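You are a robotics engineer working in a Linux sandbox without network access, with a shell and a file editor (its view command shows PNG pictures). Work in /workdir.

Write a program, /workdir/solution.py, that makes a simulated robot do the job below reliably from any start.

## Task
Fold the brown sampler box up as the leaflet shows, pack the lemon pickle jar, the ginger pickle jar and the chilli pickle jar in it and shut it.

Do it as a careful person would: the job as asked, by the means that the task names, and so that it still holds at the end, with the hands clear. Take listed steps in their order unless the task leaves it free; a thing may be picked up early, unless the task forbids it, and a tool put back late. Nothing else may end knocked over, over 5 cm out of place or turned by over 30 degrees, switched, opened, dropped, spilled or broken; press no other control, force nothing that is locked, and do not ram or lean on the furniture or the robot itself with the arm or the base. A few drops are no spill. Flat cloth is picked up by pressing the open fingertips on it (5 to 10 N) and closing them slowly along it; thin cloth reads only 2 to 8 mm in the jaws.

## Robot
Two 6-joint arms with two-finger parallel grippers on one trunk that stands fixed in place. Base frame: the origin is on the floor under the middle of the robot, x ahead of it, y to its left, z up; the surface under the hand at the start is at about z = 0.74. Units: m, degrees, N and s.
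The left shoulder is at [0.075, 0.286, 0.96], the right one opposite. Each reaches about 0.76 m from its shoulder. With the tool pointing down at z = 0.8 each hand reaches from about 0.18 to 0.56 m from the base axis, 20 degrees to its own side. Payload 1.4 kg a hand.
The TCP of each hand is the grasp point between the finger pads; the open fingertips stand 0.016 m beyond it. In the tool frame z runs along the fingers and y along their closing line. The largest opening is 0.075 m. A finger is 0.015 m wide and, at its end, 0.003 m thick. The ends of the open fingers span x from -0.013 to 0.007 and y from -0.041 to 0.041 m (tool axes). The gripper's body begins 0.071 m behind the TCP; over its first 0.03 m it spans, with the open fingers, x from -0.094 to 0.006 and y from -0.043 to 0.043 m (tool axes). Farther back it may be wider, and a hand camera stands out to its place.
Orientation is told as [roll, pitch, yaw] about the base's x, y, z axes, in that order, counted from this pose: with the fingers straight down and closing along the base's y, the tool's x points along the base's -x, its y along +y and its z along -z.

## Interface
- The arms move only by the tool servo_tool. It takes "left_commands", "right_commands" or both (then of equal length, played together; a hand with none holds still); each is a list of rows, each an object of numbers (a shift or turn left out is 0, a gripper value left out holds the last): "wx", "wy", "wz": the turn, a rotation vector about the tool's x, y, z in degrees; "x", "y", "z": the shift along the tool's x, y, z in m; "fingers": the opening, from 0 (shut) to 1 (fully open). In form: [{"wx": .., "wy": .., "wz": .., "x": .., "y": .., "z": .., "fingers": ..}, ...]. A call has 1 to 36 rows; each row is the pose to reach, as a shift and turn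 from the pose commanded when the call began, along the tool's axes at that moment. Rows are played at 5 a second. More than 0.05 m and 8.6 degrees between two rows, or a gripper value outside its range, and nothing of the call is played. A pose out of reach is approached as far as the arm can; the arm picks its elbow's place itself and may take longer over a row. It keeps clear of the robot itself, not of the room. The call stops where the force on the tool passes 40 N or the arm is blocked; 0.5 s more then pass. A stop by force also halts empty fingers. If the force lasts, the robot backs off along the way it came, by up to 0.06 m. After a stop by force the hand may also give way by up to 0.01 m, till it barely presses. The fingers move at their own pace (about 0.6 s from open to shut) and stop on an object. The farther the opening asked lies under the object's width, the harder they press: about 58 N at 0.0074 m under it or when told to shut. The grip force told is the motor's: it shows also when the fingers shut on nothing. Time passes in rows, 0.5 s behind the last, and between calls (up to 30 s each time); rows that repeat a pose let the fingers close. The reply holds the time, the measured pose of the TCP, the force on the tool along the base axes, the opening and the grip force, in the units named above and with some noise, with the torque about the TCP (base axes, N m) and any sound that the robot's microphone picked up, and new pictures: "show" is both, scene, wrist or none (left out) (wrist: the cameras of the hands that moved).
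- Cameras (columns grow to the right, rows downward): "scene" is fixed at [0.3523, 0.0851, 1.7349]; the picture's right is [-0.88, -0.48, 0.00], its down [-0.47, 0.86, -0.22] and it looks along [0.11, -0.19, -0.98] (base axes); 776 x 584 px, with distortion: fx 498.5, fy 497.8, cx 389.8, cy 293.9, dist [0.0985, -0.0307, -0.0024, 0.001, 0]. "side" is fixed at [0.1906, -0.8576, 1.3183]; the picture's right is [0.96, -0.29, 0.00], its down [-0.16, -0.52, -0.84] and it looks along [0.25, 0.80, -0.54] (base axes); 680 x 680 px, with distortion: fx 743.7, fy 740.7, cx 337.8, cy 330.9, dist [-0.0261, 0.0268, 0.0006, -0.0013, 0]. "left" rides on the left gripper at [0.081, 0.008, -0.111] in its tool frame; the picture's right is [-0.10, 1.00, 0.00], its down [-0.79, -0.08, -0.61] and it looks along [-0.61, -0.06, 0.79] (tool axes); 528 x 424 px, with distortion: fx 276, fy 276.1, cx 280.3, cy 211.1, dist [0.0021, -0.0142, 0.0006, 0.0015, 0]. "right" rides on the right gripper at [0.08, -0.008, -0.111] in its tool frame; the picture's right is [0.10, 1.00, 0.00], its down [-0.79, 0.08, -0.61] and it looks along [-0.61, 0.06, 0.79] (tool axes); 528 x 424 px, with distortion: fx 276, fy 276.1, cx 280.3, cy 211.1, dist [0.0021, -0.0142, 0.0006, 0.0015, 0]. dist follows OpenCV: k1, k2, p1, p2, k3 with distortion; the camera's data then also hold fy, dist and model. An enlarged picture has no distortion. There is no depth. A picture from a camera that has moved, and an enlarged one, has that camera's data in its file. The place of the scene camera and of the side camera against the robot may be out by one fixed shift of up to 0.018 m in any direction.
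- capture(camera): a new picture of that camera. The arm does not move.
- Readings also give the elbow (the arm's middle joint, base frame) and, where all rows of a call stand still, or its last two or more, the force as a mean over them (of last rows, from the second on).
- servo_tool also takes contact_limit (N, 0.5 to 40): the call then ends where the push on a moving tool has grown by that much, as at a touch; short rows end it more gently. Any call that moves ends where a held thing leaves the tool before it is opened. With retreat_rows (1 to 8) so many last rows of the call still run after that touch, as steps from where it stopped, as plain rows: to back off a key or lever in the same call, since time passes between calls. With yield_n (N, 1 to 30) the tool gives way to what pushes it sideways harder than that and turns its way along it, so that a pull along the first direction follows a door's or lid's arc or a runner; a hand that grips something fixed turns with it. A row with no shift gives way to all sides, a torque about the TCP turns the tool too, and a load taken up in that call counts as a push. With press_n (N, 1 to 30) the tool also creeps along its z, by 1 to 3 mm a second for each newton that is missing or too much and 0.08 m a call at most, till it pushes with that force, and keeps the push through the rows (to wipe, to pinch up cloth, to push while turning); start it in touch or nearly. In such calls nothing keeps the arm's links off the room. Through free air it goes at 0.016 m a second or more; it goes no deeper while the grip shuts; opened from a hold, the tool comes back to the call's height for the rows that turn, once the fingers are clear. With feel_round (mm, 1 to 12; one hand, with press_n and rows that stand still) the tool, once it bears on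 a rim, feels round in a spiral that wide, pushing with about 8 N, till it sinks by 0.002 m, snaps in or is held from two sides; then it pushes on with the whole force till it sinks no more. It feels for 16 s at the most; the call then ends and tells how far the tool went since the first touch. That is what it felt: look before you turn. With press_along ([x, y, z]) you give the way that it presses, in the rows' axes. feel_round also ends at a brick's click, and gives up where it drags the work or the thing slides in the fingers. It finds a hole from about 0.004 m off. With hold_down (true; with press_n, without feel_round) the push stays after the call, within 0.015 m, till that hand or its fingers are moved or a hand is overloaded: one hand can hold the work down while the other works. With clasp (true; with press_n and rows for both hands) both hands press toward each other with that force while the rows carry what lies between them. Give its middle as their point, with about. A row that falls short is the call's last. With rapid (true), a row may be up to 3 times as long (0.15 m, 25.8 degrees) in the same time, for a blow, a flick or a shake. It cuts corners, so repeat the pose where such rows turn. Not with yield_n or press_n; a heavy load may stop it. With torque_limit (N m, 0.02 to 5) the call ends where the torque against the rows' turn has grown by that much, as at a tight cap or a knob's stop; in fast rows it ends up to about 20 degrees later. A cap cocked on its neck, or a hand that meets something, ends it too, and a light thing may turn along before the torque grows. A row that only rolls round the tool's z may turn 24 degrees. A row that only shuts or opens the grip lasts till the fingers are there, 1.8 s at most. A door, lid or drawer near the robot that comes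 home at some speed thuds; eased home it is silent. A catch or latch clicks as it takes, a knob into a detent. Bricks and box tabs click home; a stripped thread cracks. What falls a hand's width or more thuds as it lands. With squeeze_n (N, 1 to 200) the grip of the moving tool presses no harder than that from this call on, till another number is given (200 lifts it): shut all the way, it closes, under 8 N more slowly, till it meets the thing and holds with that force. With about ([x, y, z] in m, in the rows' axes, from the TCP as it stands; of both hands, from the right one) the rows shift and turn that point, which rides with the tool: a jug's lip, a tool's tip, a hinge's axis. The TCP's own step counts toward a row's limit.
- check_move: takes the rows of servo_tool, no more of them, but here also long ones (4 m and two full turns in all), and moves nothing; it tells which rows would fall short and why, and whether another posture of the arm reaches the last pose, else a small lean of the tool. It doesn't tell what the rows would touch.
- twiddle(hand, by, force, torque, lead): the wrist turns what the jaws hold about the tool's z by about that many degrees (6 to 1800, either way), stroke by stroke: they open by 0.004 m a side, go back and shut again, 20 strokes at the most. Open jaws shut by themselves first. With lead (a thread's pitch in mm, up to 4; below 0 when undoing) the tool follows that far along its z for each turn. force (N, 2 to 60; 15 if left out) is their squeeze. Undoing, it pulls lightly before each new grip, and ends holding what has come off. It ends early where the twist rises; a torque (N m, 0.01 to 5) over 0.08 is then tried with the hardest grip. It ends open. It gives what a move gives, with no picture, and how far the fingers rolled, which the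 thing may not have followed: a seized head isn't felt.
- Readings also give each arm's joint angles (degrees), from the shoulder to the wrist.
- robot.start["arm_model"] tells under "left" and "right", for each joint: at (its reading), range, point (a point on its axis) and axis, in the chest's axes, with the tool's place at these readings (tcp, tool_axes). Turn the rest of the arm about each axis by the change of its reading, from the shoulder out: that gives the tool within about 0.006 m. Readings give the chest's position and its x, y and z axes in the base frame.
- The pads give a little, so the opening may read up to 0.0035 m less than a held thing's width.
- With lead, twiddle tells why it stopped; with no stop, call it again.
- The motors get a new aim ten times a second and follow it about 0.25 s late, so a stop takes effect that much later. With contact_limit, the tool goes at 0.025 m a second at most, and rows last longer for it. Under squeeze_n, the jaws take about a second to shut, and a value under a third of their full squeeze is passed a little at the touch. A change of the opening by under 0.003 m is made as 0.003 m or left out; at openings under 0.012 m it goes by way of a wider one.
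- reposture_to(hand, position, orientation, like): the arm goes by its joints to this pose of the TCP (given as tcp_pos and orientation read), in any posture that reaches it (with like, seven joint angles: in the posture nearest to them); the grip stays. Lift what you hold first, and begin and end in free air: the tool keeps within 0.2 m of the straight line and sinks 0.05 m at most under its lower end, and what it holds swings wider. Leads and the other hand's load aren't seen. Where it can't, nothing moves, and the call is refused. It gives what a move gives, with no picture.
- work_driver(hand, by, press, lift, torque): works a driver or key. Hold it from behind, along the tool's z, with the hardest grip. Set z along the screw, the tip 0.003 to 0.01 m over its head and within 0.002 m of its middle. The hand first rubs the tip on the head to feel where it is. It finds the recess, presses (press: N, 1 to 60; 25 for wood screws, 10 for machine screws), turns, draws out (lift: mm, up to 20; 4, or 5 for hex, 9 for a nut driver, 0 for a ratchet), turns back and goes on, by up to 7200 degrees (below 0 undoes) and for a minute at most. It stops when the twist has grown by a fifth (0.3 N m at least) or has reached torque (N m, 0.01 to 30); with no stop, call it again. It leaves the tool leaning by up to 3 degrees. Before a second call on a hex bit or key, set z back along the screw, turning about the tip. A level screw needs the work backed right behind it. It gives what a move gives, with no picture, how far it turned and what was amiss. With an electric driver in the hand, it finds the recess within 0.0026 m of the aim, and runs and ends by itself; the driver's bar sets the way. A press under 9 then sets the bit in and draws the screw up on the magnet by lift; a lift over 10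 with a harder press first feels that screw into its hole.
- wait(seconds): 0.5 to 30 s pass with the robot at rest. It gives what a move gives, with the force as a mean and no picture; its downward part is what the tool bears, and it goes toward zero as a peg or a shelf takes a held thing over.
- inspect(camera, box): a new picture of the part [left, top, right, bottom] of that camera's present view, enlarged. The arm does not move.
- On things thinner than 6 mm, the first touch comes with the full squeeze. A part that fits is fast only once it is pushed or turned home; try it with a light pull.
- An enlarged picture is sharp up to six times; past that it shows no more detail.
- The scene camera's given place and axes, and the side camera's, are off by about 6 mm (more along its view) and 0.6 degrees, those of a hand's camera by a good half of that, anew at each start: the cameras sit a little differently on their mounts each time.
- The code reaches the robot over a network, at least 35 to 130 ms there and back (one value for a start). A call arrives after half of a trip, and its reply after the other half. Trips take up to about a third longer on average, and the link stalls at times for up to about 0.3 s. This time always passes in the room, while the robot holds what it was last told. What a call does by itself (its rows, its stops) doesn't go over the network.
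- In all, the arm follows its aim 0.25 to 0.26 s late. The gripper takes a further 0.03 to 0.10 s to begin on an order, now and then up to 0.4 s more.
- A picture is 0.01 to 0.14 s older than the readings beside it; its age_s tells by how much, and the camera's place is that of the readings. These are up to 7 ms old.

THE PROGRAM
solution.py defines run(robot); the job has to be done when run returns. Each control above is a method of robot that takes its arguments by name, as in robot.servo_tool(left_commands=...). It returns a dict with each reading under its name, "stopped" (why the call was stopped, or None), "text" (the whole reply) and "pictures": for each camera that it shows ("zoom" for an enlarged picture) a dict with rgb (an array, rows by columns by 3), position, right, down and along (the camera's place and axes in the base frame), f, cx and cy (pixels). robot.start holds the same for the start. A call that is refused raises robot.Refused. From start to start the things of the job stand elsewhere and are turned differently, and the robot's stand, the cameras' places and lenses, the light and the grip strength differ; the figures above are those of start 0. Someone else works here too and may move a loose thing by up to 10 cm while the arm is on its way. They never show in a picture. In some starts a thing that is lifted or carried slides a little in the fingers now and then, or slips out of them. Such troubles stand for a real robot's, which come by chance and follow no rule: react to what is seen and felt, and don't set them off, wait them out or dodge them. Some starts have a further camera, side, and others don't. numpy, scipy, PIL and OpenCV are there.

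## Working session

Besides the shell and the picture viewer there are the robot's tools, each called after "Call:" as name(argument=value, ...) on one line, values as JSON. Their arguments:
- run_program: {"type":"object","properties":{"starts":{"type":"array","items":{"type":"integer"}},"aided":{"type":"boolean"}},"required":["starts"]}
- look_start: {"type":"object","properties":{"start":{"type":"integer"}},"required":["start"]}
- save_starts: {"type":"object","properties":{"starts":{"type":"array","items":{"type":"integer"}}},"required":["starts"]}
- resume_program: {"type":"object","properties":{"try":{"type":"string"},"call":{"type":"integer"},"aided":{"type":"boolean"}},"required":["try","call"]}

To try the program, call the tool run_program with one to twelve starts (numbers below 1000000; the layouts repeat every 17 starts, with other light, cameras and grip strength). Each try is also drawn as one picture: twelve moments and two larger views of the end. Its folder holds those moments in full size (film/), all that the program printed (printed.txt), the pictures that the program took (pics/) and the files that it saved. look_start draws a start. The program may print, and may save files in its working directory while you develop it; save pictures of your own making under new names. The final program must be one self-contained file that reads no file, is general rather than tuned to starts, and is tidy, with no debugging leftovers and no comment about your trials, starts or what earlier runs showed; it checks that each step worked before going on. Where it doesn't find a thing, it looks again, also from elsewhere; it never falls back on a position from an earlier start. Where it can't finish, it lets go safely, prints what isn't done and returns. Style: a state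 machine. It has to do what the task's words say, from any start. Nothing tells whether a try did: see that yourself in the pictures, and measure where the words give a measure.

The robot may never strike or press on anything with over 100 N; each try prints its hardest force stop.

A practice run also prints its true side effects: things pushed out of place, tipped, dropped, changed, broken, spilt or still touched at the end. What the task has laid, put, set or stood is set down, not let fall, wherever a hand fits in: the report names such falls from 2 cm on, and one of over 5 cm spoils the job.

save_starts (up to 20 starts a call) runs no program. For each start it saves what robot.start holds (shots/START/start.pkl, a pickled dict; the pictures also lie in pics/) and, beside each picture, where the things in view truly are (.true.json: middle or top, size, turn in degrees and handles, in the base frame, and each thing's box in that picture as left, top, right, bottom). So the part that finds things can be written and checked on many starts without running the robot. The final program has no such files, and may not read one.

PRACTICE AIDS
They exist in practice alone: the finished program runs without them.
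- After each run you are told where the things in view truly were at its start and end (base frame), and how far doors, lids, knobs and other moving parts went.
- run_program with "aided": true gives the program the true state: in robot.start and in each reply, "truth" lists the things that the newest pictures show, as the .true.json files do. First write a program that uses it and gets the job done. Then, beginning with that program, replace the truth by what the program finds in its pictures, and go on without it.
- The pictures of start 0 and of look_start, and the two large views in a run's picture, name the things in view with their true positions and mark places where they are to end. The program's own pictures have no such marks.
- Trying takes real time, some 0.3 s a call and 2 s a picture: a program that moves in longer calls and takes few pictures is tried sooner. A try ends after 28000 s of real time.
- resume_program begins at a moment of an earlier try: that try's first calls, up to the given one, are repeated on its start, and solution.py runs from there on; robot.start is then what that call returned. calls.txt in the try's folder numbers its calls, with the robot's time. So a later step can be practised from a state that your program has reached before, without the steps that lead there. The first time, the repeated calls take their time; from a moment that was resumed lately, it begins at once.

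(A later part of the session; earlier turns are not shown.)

```bash
cd /workdir && wc -l src/*.py && cat mk.sh
```

```text
  116 src/dev.py
   29 src/dry.py
  177 src/m0_geo.py
  121 src/m1_box.py
  257 src/m2_see.py
  388 src/m3_rig.py
  252 src/m4_hands.py
  405 src/m5_job.py
   37 src/m6_run.py
 1782 total
#!/bin/bash
# mk.sh [dev settings] ; "final" builds without the harness
cd /workdir; python3 - "$1" <<'P'
import sys,glob
parts=[open(f).read().strip('\n') for f in sorted(glob.glob('src/m[0-9]*.py'))]
s='\n\n\n'.join(parts[:-1])+'\n\n'+parts[-1]+'\n'
if sys.argv[1]!='final': s+=open('src/dev.py').read()+sys.argv[1]+'\n'
open('solution.py','w').write(s); compile(s,'solution.py','exec')
P
```

```bash
cd /workdir && cat src/m0_geo.py src/m1_box.py
```

```text
"""Folds the sampler box in the leaflet's order, packs the three jars and shuts the lid.

Lengths are metres in the base frame and millimetres in the box frame (u towards the front
wall, v towards the near side wall, z up from the table). Angles are degrees unless noted.
"""
import collections
import itertools
import math
import re

import cv2
import numpy as np
from scipy.spatial import cKDTree
from scipy.spatial.transform import Rotation

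HANDS = ('left', 'right')
UP = np.array([0.0, 0.0, 1.0])
ALONG = np.array([0.0, 1.0, 0.0])
DOWN = np.diag([-1.0, 1.0, -1.0])
TABLE = 0.74
TIP = 0.016
RAD = math.pi / 180


# ---------------------------------------------------------------- geometry

def unit(v):
    v = np.asarray(v, float)
    return v / np.linalg.norm(v, axis=-1, keepdims=True)


def cs(angle):
    return math.cos(angle * RAD), math.sin(angle * RAD)


def turn(vector):
    """Rotation matrix of a rotation vector in radians."""
    return cv2.Rodrigues(np.array(vector, float))[0]


def rot(axis, angle):
    return turn(unit(axis) * angle * RAD)


def rotvec(R):
    return Rotation.from_matrix(R).as_rotvec()


def frame(z, x):
    """Tool axes with the fingers along z and the camera towards x."""
    z = unit(z)
    x = unit(np.asarray(x, float) - z * (z @ x))
    return np.stack([x, np.cross(z, x), z], 1)


def facing(azimuth, pitch=0):
    """Tool pointing down, camera behind it, fingers pitched forward towards the azimuth."""
    return rot(UP, azimuth) @ rot([0, 1, 0], -pitch) @ DOWN


def steps(a, b, d=8):
    return list(np.linspace(a, b, int(math.ceil(abs(b - a) / d)) + 1))[1:]


def skew(v):
    return np.array([[0, -v[2], v[1]], [v[2], 0, -v[0]], [-v[1], v[0], 0]])


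def bearing(v):
    return math.degrees(math.atan2(v[1], v[0]))


# A pose of the point midway between the fingertips, with the opening in mm and the force
# that the hand is to exert at a point (at the fingertips unless given).
Aim = collections.namedtuple('Aim', 'tip R opening force at', defaults=(None,) * 5)


class Frame:
    """Axes at a point of the room, in which places are told in millimetres."""

    def __init__(self, origin, axes):
        self.origin, self.axes = np.asarray(origin, float), np.asarray(axes, float)

    def point(self, p):
        return self.origin + np.asarray(p, float) @ self.axes.T / 1000

    def local(self, X):
        return (X - self.origin) @ self.axes * 1000

    def aim(self, tip, fingers, camera, opening=None, force=None, at=None):
        return Aim(self.point(tip), frame(self.axes @ fingers, self.axes @ camera), opening,
                   None if force is None else self.axes @ force, None if at is None else self.point(at))

    def crease(self, point, outward, camera):
        return Crease(self.point(point), self.axes @ np.array([outward, camera, UP], float).T)


def way(angle):
    """Direction of a panel that is folded up by this angle, in the axes of its crease."""
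    c, s = cs(angle)
    return np.array([c, 0, s])


class Crease(Frame):
    """Axes at a crease: outward, along it towards the hand's camera, and towards the inside face."""

    def jaws(self, tip, angle, opening, pitch=0, force=None, at=None):
        """The jaws parallel to a panel at this angle, pitched over towards the camera."""
        c, s = cs(pitch)
        return self.aim(tip, -way(angle) * c - ALONG * s, ALONG, opening, force, at)

    def astride(self, angle, opening, radius, pitch=0, force=None):
        return self.jaws(way(angle) * radius, angle, opening, pitch, force)

    def finger(self, tip, angle, gap, opening=None, pitch=0, force=None):
        """The same, told by the tip of the finger on the inside (gap > 0) or on the outside (gap < 0)."""
        opening = abs(gap) if opening is None else opening
        return self.jaws(tip + way(angle - 90) * gap / 2, angle, opening, pitch, force, tip)


def lying(x, y, heading):
    """The frame of the box when it lies at this place."""
    return Frame([x, y, TABLE], rot(UP, heading))


class Chain:
    """Forward and inverse kinematics of one arm, from the robot's own arm model."""
    JOINTS = [0, 1, 3, 4, 5, 6]

    def __init__(self, model, chest):
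        self.zero = np.array(model['at'])[self.JOINTS] * RAD
        self.limits = np.array(model['range'])[self.JOINTS] * RAD
        self.points = np.array(model['point'])[self.JOINTS] + chest
        self.axes = unit(np.array(model['axis'])[self.JOINTS])
        self.skews = np.array([skew(axis) for axis in self.axes])
        u, _, v = np.linalg.svd(np.array(model['tool_axes']).T)
        self.tool = u @ v
        self.tip = np.array(model['tcp']) + chest + self.tool[:, 2] * TIP

    def forward(self, q):
        """Fingertips, tool axes and each joint's point and axis; q may be a stack of postures."""
        d = (q - self.zero)[..., None, None]
        turns = np.eye(3) + np.sin(d) * self.skews + (1 - np.cos(d)) * (self.skews @ self.skews)
        R, t, points, axes = np.eye(3) + 0 * d[..., 0, :, :], 0, [], []
        for i in range(6):
            points.append(R @ self.points[i] + t)
            axes.append(R @ self.axes[i])
            R = R @ turns[..., i, :, :]
            t = points[-1] - R @ self.points[i]
        return R @ self.tip + t, R @ self.tool, np.stack(points, -2), np.stack(axes, -2)

    def jacobian(self, q):
        tip, R, points, axes = self.forward(q)
        return tip, R, np.vstack([np.cross(axes, tip - points).T, axes.T])

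    def inverse(self, tip, R, q=None):
        """Joint angles for a pose and their least distance to a limit (negative: not reachable)."""
        if q is None:
            azimuth = bearing(tip - R[:, 2] * 0.17 - self.points[0]) * RAD * np.sign(self.axes[0][2])
            for roll in (0, -1.3, 1.3):
                found = self.inverse(tip, R, [azimuth, 0.6, 1.7, 0.5, 1.57, roll])
                if found[1] > -20:
                    break
            return found
        q = np.array(q, float)
        for _ in range(25):
            reached, axes, J = self.jacobian(q)
            error = np.r_[tip - reached, 0.2 * rotvec(R @ axes.T)]
            if np.linalg.norm(error) < 1e-4:
                break
            J[3:] *= 0.2
            dq = np.linalg.solve(J.T @ J + 1e-4 * np.eye(6), J.T @ error)
            q += dq * min(1, 0.4 / np.abs(dq).max())
            q[2] = max(q[2], 0.01)
        q = (q + math.pi) % (2 * math.pi) - math.pi
        margin = np.minimum(q - self.limits[:, 0], self.limits[:, 1] - q).min() / RAD
        return q, margin if np.linalg.norm(error) < 1e-3 else -99

# ---------------------------------------------------------------- the carton

def mirrored(half):
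    return half + [(u, -v) for u, v in reversed(half)]


def blank():
    """Panels of the flat blank: name -> (parent, point on the crease, way outward, outline)."""
    panels = {
        'base': (None, (0, 0), (1, 0), mirrored([(86.5, 81.5), (-86.5, 81.5)])),
        'front': ('base', (86.5, 0), (1, 0), mirrored([(135.6, 81.5), (86.5, 81.5)])),
        'top': ('front', (135.6, 0), (1, 0), mirrored([(142.5, 79), (135.6, 79)])),
        'inner': ('top', (142.5, 0), (1, 0), mirrored([(189, 28), (192.6, 30), (192.6, 60), (189, 62), (189, 78), (142.5, 78)])),
        'back': ('base', (-86.5, 0), (-1, 0), mirrored([(-86.5, 81.5), (-135.4, 81.5)])),
        'lid': ('back', (-135.4, 0), (-1, 0), mirrored([(-135.4, 77), (-298.4, 77)])),
        'flap': ('lid', (-298.4, 0), (-1, 0), mirrored([(-298.4, 71), (-338, 61)])),
    }
    for s, side in SIDES.items():
        def out(points):
            return [(u, s * v) for u, v in points]
        panels[side + ' wall'] = ('base', (0, s * 81.5), (0, s), out([(83.2, 81.5), (83.2, 131), (-83.2, 131), (-83.2, 81.5)]))
        panels[side + ' front ear'] = (side + ' wall', (83.2, 0), (1, 0), out([(83.2, 84), (141, 84), (141, 120), (119, 130), (83.2, 130)]))
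        panels[side + ' back ear'] = (side + ' wall', (-83.2, 0), (-1, 0), out([(-83.2, 84), (-140, 84), (-140, 120), (-119, 130), (-83.2, 130)]))
        panels[side + ' wing'] = ('lid', (0, s * 77), (0, s), out([(-140.4, 77), (-144.4, 89), (-153.4, 99), (-166.4, 108), (-184.4, 117), (-276, 117), (-291, 77)]))
    return panels


SIDES = {1: 'near', -1: 'far'}
PANELS = blank()
NAMES = list(PANELS)
SLOTS = [[(75, s * 26.5), (80.7, s * 26.5), (80.7, s * 63.3), (75, s * 63.3)] for s in SIDES]
HALF = 1.5


def unfold(angles):
    """Rotation and shift of each panel, from the flat blank's mid plane to the box frame."""
    Rs, ts = [np.eye(3)], [np.array([0, 0, HALF])]
    for name, angle in zip(NAMES[1:], angles):
        parent, point, (ou, ov), _ = PANELS[name]
        i, point, Q = NAMES.index(parent), np.array([*point, 0.0]), turn([ov * angle, -ou * angle, 0])
        ts.append(ts[i] + Rs[i] @ (point - Q @ point))
        Rs.append(Rs[i] @ Q)
    return np.array(Rs), np.array(ts)


class Outline:
    """Points along all cuts and creases of the blank, and a map that names the panel at a flat point."""
    ORIGIN = np.array([350, 140])

    def __init__(self, spacing=5.0):
        self.map = np.full((560, 1120), -1, np.int16)
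        for i, name in enumerate(NAMES):
            cv2.fillPoly(self.map, [self.cell(PANELS[name][3])], i)
        cv2.fillPoly(self.map, [self.cell(slot) for slot in SLOTS], -1)
        rows = []
        for i, corners in [(i, PANELS[name][3]) for i, name in enumerate(NAMES)] + [(0, slot) for slot in SLOTS]:
            corners = np.array(corners, float)
            for a, b in zip(corners, np.roll(corners, -1, 0)):
                n = int(np.linalg.norm(b - a) / spacing)
                out = unit([b[1] - a[1], a[0] - b[0]]) if n else None
                for k in range(n):
                    p = a + (b - a) * (k + 0.5) / n
                    out = out if self.panel_at(p - out * 1.5) == i else -out
                    j = self.panel_at(p + out)
                    joined = j >= 0 and PANELS[name][0] == NAMES[j]
                    if joined or j < 0 or PANELS[NAMES[j]][0] != name:
                        rows.append([i, j if joined else -1, *p, 0, *out, 0])
        rows = np.array(rows)
        self.panel, self.parent = rows[:, 0].astype(int), rows[:, 1].astype(int)
        self.point, self.out = rows[:, 2:5], rows[:, 5:8]
        grid = np.stack(np.meshgrid(np.arange(-340, 200, 7.0), np.arange(-133, 134, 7.0), 0), -1).reshape(-1, 3)
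        self.cloud = np.vstack([grid[self.panel_at(grid) >= 0], self.point])
        self.cloud_panel = np.r_[self.panel_at(grid)[self.panel_at(grid) >= 0], self.panel]

    def cell(self, p):
        return np.round((np.clip(np.array(p)[..., :2], (-349, -139), (209, 139)) + self.ORIGIN) * 2).astype(np.int32)

    def panel_at(self, p):
        ij = self.cell(p)
        return self.map[ij[..., 1], ij[..., 0]]

    def surface(self, angles):
        """Points all over the card, in the box frame."""
        Rs, ts = unfold(angles)
        return np.einsum('nij,nj->ni', Rs[self.cloud_panel], self.cloud) + ts[self.cloud_panel]

    def depths(self, Rs, ts, eye, targets):
        """Where the rays from the eye to the targets meet each panel (1: at the target; inf: not at all)."""
        found = []
        for i, (R, t) in enumerate(zip(Rs, ts)):
            e, d = (eye - t) @ R, (targets - eye) @ R
            k = -e[2] / np.where(np.abs(d[:, 2]) < 1e-9, 1e-9, d[:, 2])
            found.append(np.where((k > 0) & (self.panel_at(e + d * k[:, None]) == i), k, np.inf))
        return np.array(found)

    def visible(self, angles, eye):
        """The edges seen from the eye: panel, flat point, way along, way out, and whether card lies behind."""
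        Rs, ts = unfold(angles)
        R, n = Rs[self.panel], np.arange(len(self.panel))
        X = np.einsum('nij,nj->ni', R, self.point) + ts[self.panel]
        out, normal, ray = np.einsum('nij,nj->ni', R, self.out), R[:, :, 2], unit(eye - X)
        along = np.cross(normal, out)
        across = unit(np.cross(along, ray))
        across *= np.sign((across * out).sum(1) + 1e-9)[:, None]
        seen_from, crease = (normal * ray).sum(1), self.parent >= 0
        other = Rs[self.parent][:, :, 2]
        contour = crease & (seen_from * (other * ray).sum(1) < 0)
        X += np.where(contour[:, None], across, normal * np.sign(seen_from)[:, None]) * HALF
        ok = ~crease | contour | ((normal * other).sum(1) < 0.8)
        reach = np.linalg.norm(eye - X, axis=1)
        for shift in (-2.5, 2.5):
            k = self.depths(Rs, ts, eye, X + across * shift)
            k[self.panel, n] = np.inf
            k[self.parent[crease], n[crease]] = np.inf
            ok &= (1 - k.min(0)) * reach < 3
        k = self.depths(Rs, ts, eye, X + across * 5)
        backed = np.isfinite(k).any(0) | (crease & ~contour)
        flat = np.einsum('nji,nj->ni', R, X - ts[self.panel])
        return self.panel[ok], flat[ok], along[ok], across[ok], backed[ok]
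```

```bash
cd /workdir && cat src/m2_see.py
```

```text
# ---------------------------------------------------------------- seeing

LIDS = {'lemon': (0.22, 1.3, 0.75), 'ginger': (0.59, 0.82, 0.38), 'chilli': (1.05, 0.18, 0.05)}
LID_HEIGHT = TABLE + 0.0365


class Picture:
    """An undistorted picture with its camera data and the colour features that tell card from the rest."""

    def __init__(self, data):
        rgb = data['rgb']
        self.f, self.centre = data['f'], np.array([data['cx'], data['cy']])
        if 'dist' in data:
            K = np.array([[self.f, 0, data['cx']], [0, data.get('fy', self.f), data['cy']], [0, 0, 1]])
            plain = K.copy()
            plain[1, 1] = self.f
            rgb = cv2.undistort(np.maximum(rgb, 1), K, np.array(data['dist'], float), None, plain)
        self.rgb = rgb
        self.position = np.array(data['position'], float)
        u, _, v = np.linalg.svd(np.stack([data['right'], data['down'], data['along']], 1))
        self.axes = u @ v
        r, g, b = np.log(cv2.GaussianBlur(rgb.astype(np.float32), (0, 0), 0.7) + 6).transpose(2, 0, 1)
        self.warmth, self.redness, self.light = g - b + 0.3 * (r - g), r - g, (r + g) / 2
        self.hidden = cv2.dilate((rgb.max(2) == 0).astype(np.float32), np.ones((5, 5)))

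    def pixels(self, X):
        return X[..., :2] / np.maximum(X[..., 2:], 1e-3) * self.f + self.centre

    def hide(self, corners, margin):
        """Leaves out the part of the picture that a convex body covers; its corners are in the camera's axes."""
        a, b = corners[corners[:, 2] > 0.02][:, None], corners[corners[:, 2] <= 0.02][None]
        if len(a):
            cut = a + (b - a) * (a[..., 2:] - 0.02) / (a[..., 2:] - b[..., 2:])
            uv = self.pixels(np.vstack([a[:, 0], cut.reshape(-1, 3)]))
            hull = cv2.convexHull(np.round(np.clip(uv, -9000, 9000)).astype(np.int32))
            cv2.fillConvexPoly(self.hidden, hull, 1)
            cv2.polylines(self.hidden, [hull], True, 1, 2 * margin + 1)

    def hide_balls(self, centres, radii):
        for X, r in zip(centres, radii):
            if X[2] > r:
                size = r * self.f * np.linalg.norm(X) / X[2] ** 2
                cv2.circle(self.hidden, tuple(np.round(self.pixels(X)).astype(int).tolist()), int(size) + 1, 1, -1)

    def lid_colour(self, jar):
        """How like the colour of this jar's lid each pixel is. Gloss pales a lid, but leaves its hue."""
        redness, yellowness, true_hue = LIDS[jar]
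        r, g, b = cv2.GaussianBlur(self.rgb.astype(np.float32), (0, 0), 0.7).transpose(2, 0, 1)
        hue = (g - b) / np.maximum(r - b, 1)
        away = np.hypot(self.redness - redness, self.warmth - 0.3 * self.redness - yellowness)
        like = ramp(away, 0.55, 0.35) * ramp(r - b, 45, 60) * ramp(np.abs(hue - true_hue), 0.19, 0.14)
        like *= ramp(self.light - cv2.dilate(self.light * (like > 0.5), np.ones((31, 31))), -0.65, -0.45)
        share = cv2.blur(like, (51, 51)) + 1e-4
        lid_hue, lid_chroma, lid_light = (cv2.blur(layer * like, (51, 51)) / share for layer in (hue, r - b, self.light))
        gloss = ramp(np.abs(hue - lid_hue), 0.14, 0.09) * ramp((r - b) / (lid_chroma + 1), 0.35, 0.5) * ramp(self.light - lid_light, 0, 0.1)
        return np.maximum(like, gloss * ramp(share, 0.01, 0.03))

    def sample(self, layer, uv, outside=0):
        uv = uv.astype(np.float32)
        return cv2.remap(layer, uv[..., 0], uv[..., 1], cv2.INTER_LINEAR, None, cv2.BORDER_CONSTANT, outside)

    def cuts(self, uv, normal, reach):
        """Warmth, light and cover along the normals through these points."""
        grid = uv[:, None] + np.arange(-reach - 4, reach + 5)[None, :, None] * normal[:, None]
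        along = (normal[:, ::-1] * [1, -1])[:, None]
        warmth, light = (np.mean([self.sample(layer, grid + k * along) for k in (-3, -1.5, 0, 1.5, 3)], 0)
                         for layer in (self.warmth, self.light))
        return warmth, light, np.maximum(self.sample(self.hidden, grid + 2 * along, 1), self.sample(self.hidden, grid - 2 * along, 1))


def at(cut, k):
    return cut[:, 4 + k:cut.shape[1] - 4 + k]


def drop(cut):
    return (at(cut, -1) + at(cut, -2) - at(cut, 1) - at(cut, 2)) / 2


def ramp(x, low, high):
    return np.clip((x - low) / (high - low), 0, 1)


def thinned(strength):
    peak = cv2.dilate(strength.astype(np.float32), np.ones((1, 5)))
    return strength ** 4 / np.maximum(peak, 1e-3) ** 3 / np.maximum(peak, 1) / 2


def card_edges(picture, uv, normal, tags, reach):
    """How much each offset along the normals looks like an edge of card, and which points are in sight."""
    warmth, light, hidden = picture.cuts(uv, normal, reach)
    inside = warmth[:, :reach + 2][hidden[:, :reach + 2] < 0.1]
    warmth = warmth - (np.percentile(inside, 65) if len(inside) else 0)
    card = ramp(np.abs(at(warmth, -3) + at(warmth, -4)) / 2, 0.2, 0.11)
    rim = np.maximum(drop(warmth) - 0.03, 0) / 0.1 + ramp(drop(light), 0.15, 0.6) * 0.6
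    rim *= 0.3 + 0.7 * np.maximum(ramp(np.minimum(at(warmth, 3), at(warmth, 4)), -0.06, -0.14), ramp(at(light, -3) - at(light, 3), 0.5, 0.8))
    shade = np.abs(drop(light) - (at(light, -4) - at(light, -2) + at(light, 2) - at(light, 4)) * 0.4)
    seen = np.maximum(at(hidden, -3), at(hidden, 3)) < 0.1
    return thinned(np.where(tags[:, 1:], np.maximum(shade - 0.03, 0) / 0.15, rim) * card * seen), seen[:, reach]


def align(edges, A, start, scatter, weight):
    """The whitened state z that best lays the points on their edges, when they move by A @ z pixels."""
    reach = edges.shape[1] // 2
    t, rows = np.arange(-reach, reach + 1), np.arange(len(A))
    Z = np.vstack([start, start + np.random.default_rng(0).normal(size=(1500, len(start))) * scatter])

    def blurred(table, sigma):
        return table @ np.exp(-0.5 * ((t[:, None] - t[None]) / sigma) ** 2)

    def look_up(table, Z):
        k = np.clip((Z - start) @ A.T + reach, 0, 2 * reach - 1e-3)
        i = k.astype(int)
        return table[rows, i] * (1 - k + i) + table[rows, i + 1] * (k - i)

    def cost(mass, Z):
        return 0.5 * (Z ** 2).sum(1) - 2 * np.log(1 + np.minimum(look_up(mass, Z), 1.5) / 0.25) @ weight

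    sigmas = [s for s in (7, 5, 3.5, 2.5) if s < reach / 3] + [1.8, 1.3, 1.3]
    for keep, sigma in zip([40, 40, 20, 20, 10, 10, 10], sigmas):
        mass, moment = blurred(edges, sigma), blurred(edges * t, sigma)
        Z = Z[np.argsort(cost(mass, Z))[:keep if scatter else 1]]
        for _ in range(3):
            m = look_up(mass, Z)
            w = 4 * weight * m / (m + 0.25) / sigma ** 2
            target = look_up(moment, Z) / (m + 1e-6) + A @ start
            H = (A.T * w[:, None]) @ A + np.eye(len(start))
            Z = np.linalg.solve(H, ((w * target) @ A)[..., None])[..., 0]
    best = np.argmin(cost(mass, Z))
    return Z[best], H[best], np.minimum(look_up(mass, Z)[best] * 1.5, 1)


def fit_outline(picture, x0, P, outline, score, guess=None):
    """Updates the state (x0, P) so that a model's outline lies on the picture's edges.

    outline(x) gives a function from the state to points in the camera's axes, the ways along and
    across the edge at each point, their weights and their tags; score rates offsets across the edges."""
    values, vectors = np.linalg.eigh(P)
    L = vectors[:, values > 1e-13] * np.sqrt(values[values > 1e-13])
    z = np.zeros(L.shape[1]) if guess is None else np.linalg.lstsq(L, guess - x0, rcond=None)[0]
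    for limit, scatter in ((48, 1.0), (20, 0.3), (7, 0.0)):
        x = x0 + L @ z
        points, along, across, weight, tags = outline(x)
        X = points(x)
        uv = picture.pixels(X)
        keep = (X[:, 2] > 0.03) & (uv > 0).all(1) & (uv < picture.rgb.shape[1::-1]).all(1)
        if keep.sum() < 12:
            return None
        uv, tags = uv[keep], tags[keep]
        along, across = (picture.pixels(X + d / 1000)[keep] - uv for d in (along, across))
        normal = unit(along)[:, ::-1] * [1, -1]
        normal *= np.sign((normal * across).sum(1) + 1e-9)[:, None]
        moved = np.array([picture.pixels(points(x + d)[keep]) - uv for d in np.eye(len(x)) * 1e-5])
        A = (moved * normal).sum(2).T / 1e-5 @ L
        reach = int(np.clip(3 * np.percentile(np.linalg.norm(A, axis=1), 95) + 4, 7, limit))
        edges, seen = score(picture, uv, normal, tags, reach)
        weight = weight[keep] * np.minimum(1, np.linalg.norm(along, axis=1) * 0.8)
        z, H, support = align(edges, A, z, scatter, weight)
    return dict(x=x0 + L @ z, P=L @ np.linalg.inv(H) @ L.T, surprise=z @ z,
                tags=tags[seen], support=support[seen], weight=weight[seen], uv=uv[seen])


def hand_pieces(opening):
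    """Corners of the two fingers and the body, in the tool's axes, from the point between the fingertips."""
    finger = np.array([(7, 0, 1), (-14, 0, 1), (7, 4, 1), (7, 25, -58), (7, 27, -78), (7, 0, -88), (-84, 0, -78), (-84, 14, -88)])
    finger = finger + [0, opening / 2, 0]
    body = np.array(list(itertools.product((-94, 14), (-60, 60), (-80, -200))))
    return finger / 1000, finger * [1, -1, 1] / 1000, body / 1000


def finger_outline():
    """Points on the outline of the open fingers as their own camera sees it, with the ways along and across."""
    corners = np.array([(5, 58, -51), (5, 51.6, -36), (5, 45.8, -21), (7, 40.5, 0),
                        (7, 39.2, 0), (-14.4, 39.2, -3), (-24.3, 39.2, -16), (-38.1, 39.2, -38)])
    ways = [(0, 1, 0)] * 3 + [(0, 0, 1)] + [(0, -1, 0)] * 3
    rows = np.array([(a + (b - a) * (k + 0.5) / n, unit(b - a), way)
                     for a, b, n, way in zip(corners, corners[1:], (5, 5, 7, 1, 0, 6, 6), ways) for k in range(n)])
    return np.vstack([rows, rows * [1, -1, 1]]).transpose(1, 0, 2)


def finger_edges(picture, uv, normal, tags, reach):
    light = picture.cuts(uv, normal, reach)[1]
    return thinned(np.maximum(-drop(light) - 0.05, 0) / 0.25 * ramp(at(light, -3), 4.5, 4.1)), np.ones(len(uv), bool)


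def fit_mount(picture, position, axes):
    """The camera's true place and axes on its hand, from where its picture shows the open fingers."""
    X, along, across = finger_outline()

    def outline(_):
        return (lambda x: (X / 1000 - position - x[:3]) @ turn(x[3:]) @ axes,
                along @ axes, across @ axes, np.full(len(X), 0.5), np.arange(len(X)))

    fit = fit_outline(picture, np.zeros(6), np.diag([0.003] * 3 + [0.3 * RAD] * 3) ** 2, outline, finger_edges)
    return position + fit['x'][:3], turn(fit['x'][3:]) @ axes, fit['support'].mean()


def box_outline(edges, place):
    """The outline function of the box, where place(x) gives its crease angles and its pose in the camera."""
    def outline(x):
        angles, R, t = place(x)
        panel, flat, along, across, backed = edges.visible(angles, -R.T @ t * 1000)

        def points(x):
            angles, R, t = place(x)
            Rs, ts = unfold(angles)
            return (np.einsum('nij,nj->ni', Rs[panel], flat) + ts[panel]) @ R.T / 1000 + t

        return points, along @ R.T, across @ R.T, np.where(backed, 0.08, 0.2), np.stack([panel, backed], 1)
    return outline


def spot_lid(picture, eye, jar):
    """The middle of a jar's lid and how well its patch of colour fits, or None. eye is the camera's frame."""
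    mask = cv2.morphologyEx((picture.lid_colour(jar) > 0.5).astype(np.uint8), cv2.MORPH_CLOSE, np.ones((3, 3)))
    rim = np.array([(22 * cs(a)[0], 22 * cs(a)[1], z) for a in range(0, 360, 15) for z in (-3.5, 3.5)]) / 1000
    best = None
    for contour in cv2.findContours(mask, cv2.RETR_EXTERNAL, cv2.CHAIN_APPROX_NONE)[0]:
        hull = cv2.convexHull(contour).astype(np.float32)
        m = cv2.moments(hull)
        if m['m00'] < 40:
            continue
        ray = eye.axes @ np.r_[(np.array([m['m10'], m['m01']]) / m['m00'] - picture.centre) / picture.f, 1]
        place = eye.origin + ray * (LID_HEIGHT - eye.origin[2]) / min(ray[2], -0.05)
        if place[0] - place[1] < 0.15 or np.linalg.norm(place[:2] - (0.5, 0)) > 0.45:
            continue
        model = cv2.convexHull(picture.pixels(eye.local(place + rim) / 1000).astype(np.float32))
        common = cv2.intersectConvexConvex(hull, model)[0]
        fit = common / (m['m00'] + cv2.contourArea(model) - common) * (cv2.contourArea(contour) / m['m00']) ** 0.5
        if fit > (best[1] if best else 0.5):
            best = place, fit
    return best


def spot_box(picture, eye, surface, centre, headings):
    """The likeliest places and headings of a box with these surface points, by its brown shape in a picture."""
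    cell = 0.005
    ticks = np.arange(-120, 121) * cell
    grid = np.stack(np.meshgrid(centre[0] + ticks, centre[1] + ticks, TABLE), -1)[:, :, 0]
    uv = picture.pixels(eye.local(grid) / 1000)
    seen = 1 - picture.sample(picture.hidden, uv, 1)
    warmth, redness, light = (picture.sample(layer, uv) for layer in (picture.warmth, picture.redness, picture.light))
    near = (seen > 0.5) & (np.linalg.norm(grid[..., :2] - centre[:2], axis=2) < 0.3)
    table, bright = np.percentile(warmth[near], 15), np.percentile(light[near], 60)
    card = ramp(warmth - table, 0.17, 0.27) * ramp(redness, 0.5, 0.4) * ramp(light - bright, -1.0, -0.7)
    found = []
    for heading in headings:
        X = lying(*centre[:2], heading).point(surface)
        X = eye.origin + (X - eye.origin) * (TABLE - eye.origin[2]) / (X[:, 2:] - eye.origin[2])
        ij = np.clip(np.round((X[:, :2] - centre[:2]) / cell).astype(int) + 80, 0, 160)
        shape = np.zeros((161, 161), np.uint8)
        shape[ij[:, 1], ij[:, 0]] = 1
        shape = cv2.morphologyEx(shape, cv2.MORPH_CLOSE, np.ones((3, 3)))
        template = 2.0 * shape - cv2.dilate(shape, np.ones((11, 11)))
        score = cv2.filter2D((2 * card - 1) * seen, -1, template, borderType=cv2.BORDER_CONSTANT) * (near | (seen <= 0.5))
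        best = np.unravel_index(np.argmax(score), score.shape)
        found.append((score[best], *grid[best][:2], heading))
    return [place[1:] for place in sorted(found, reverse=True)[:4]]
```

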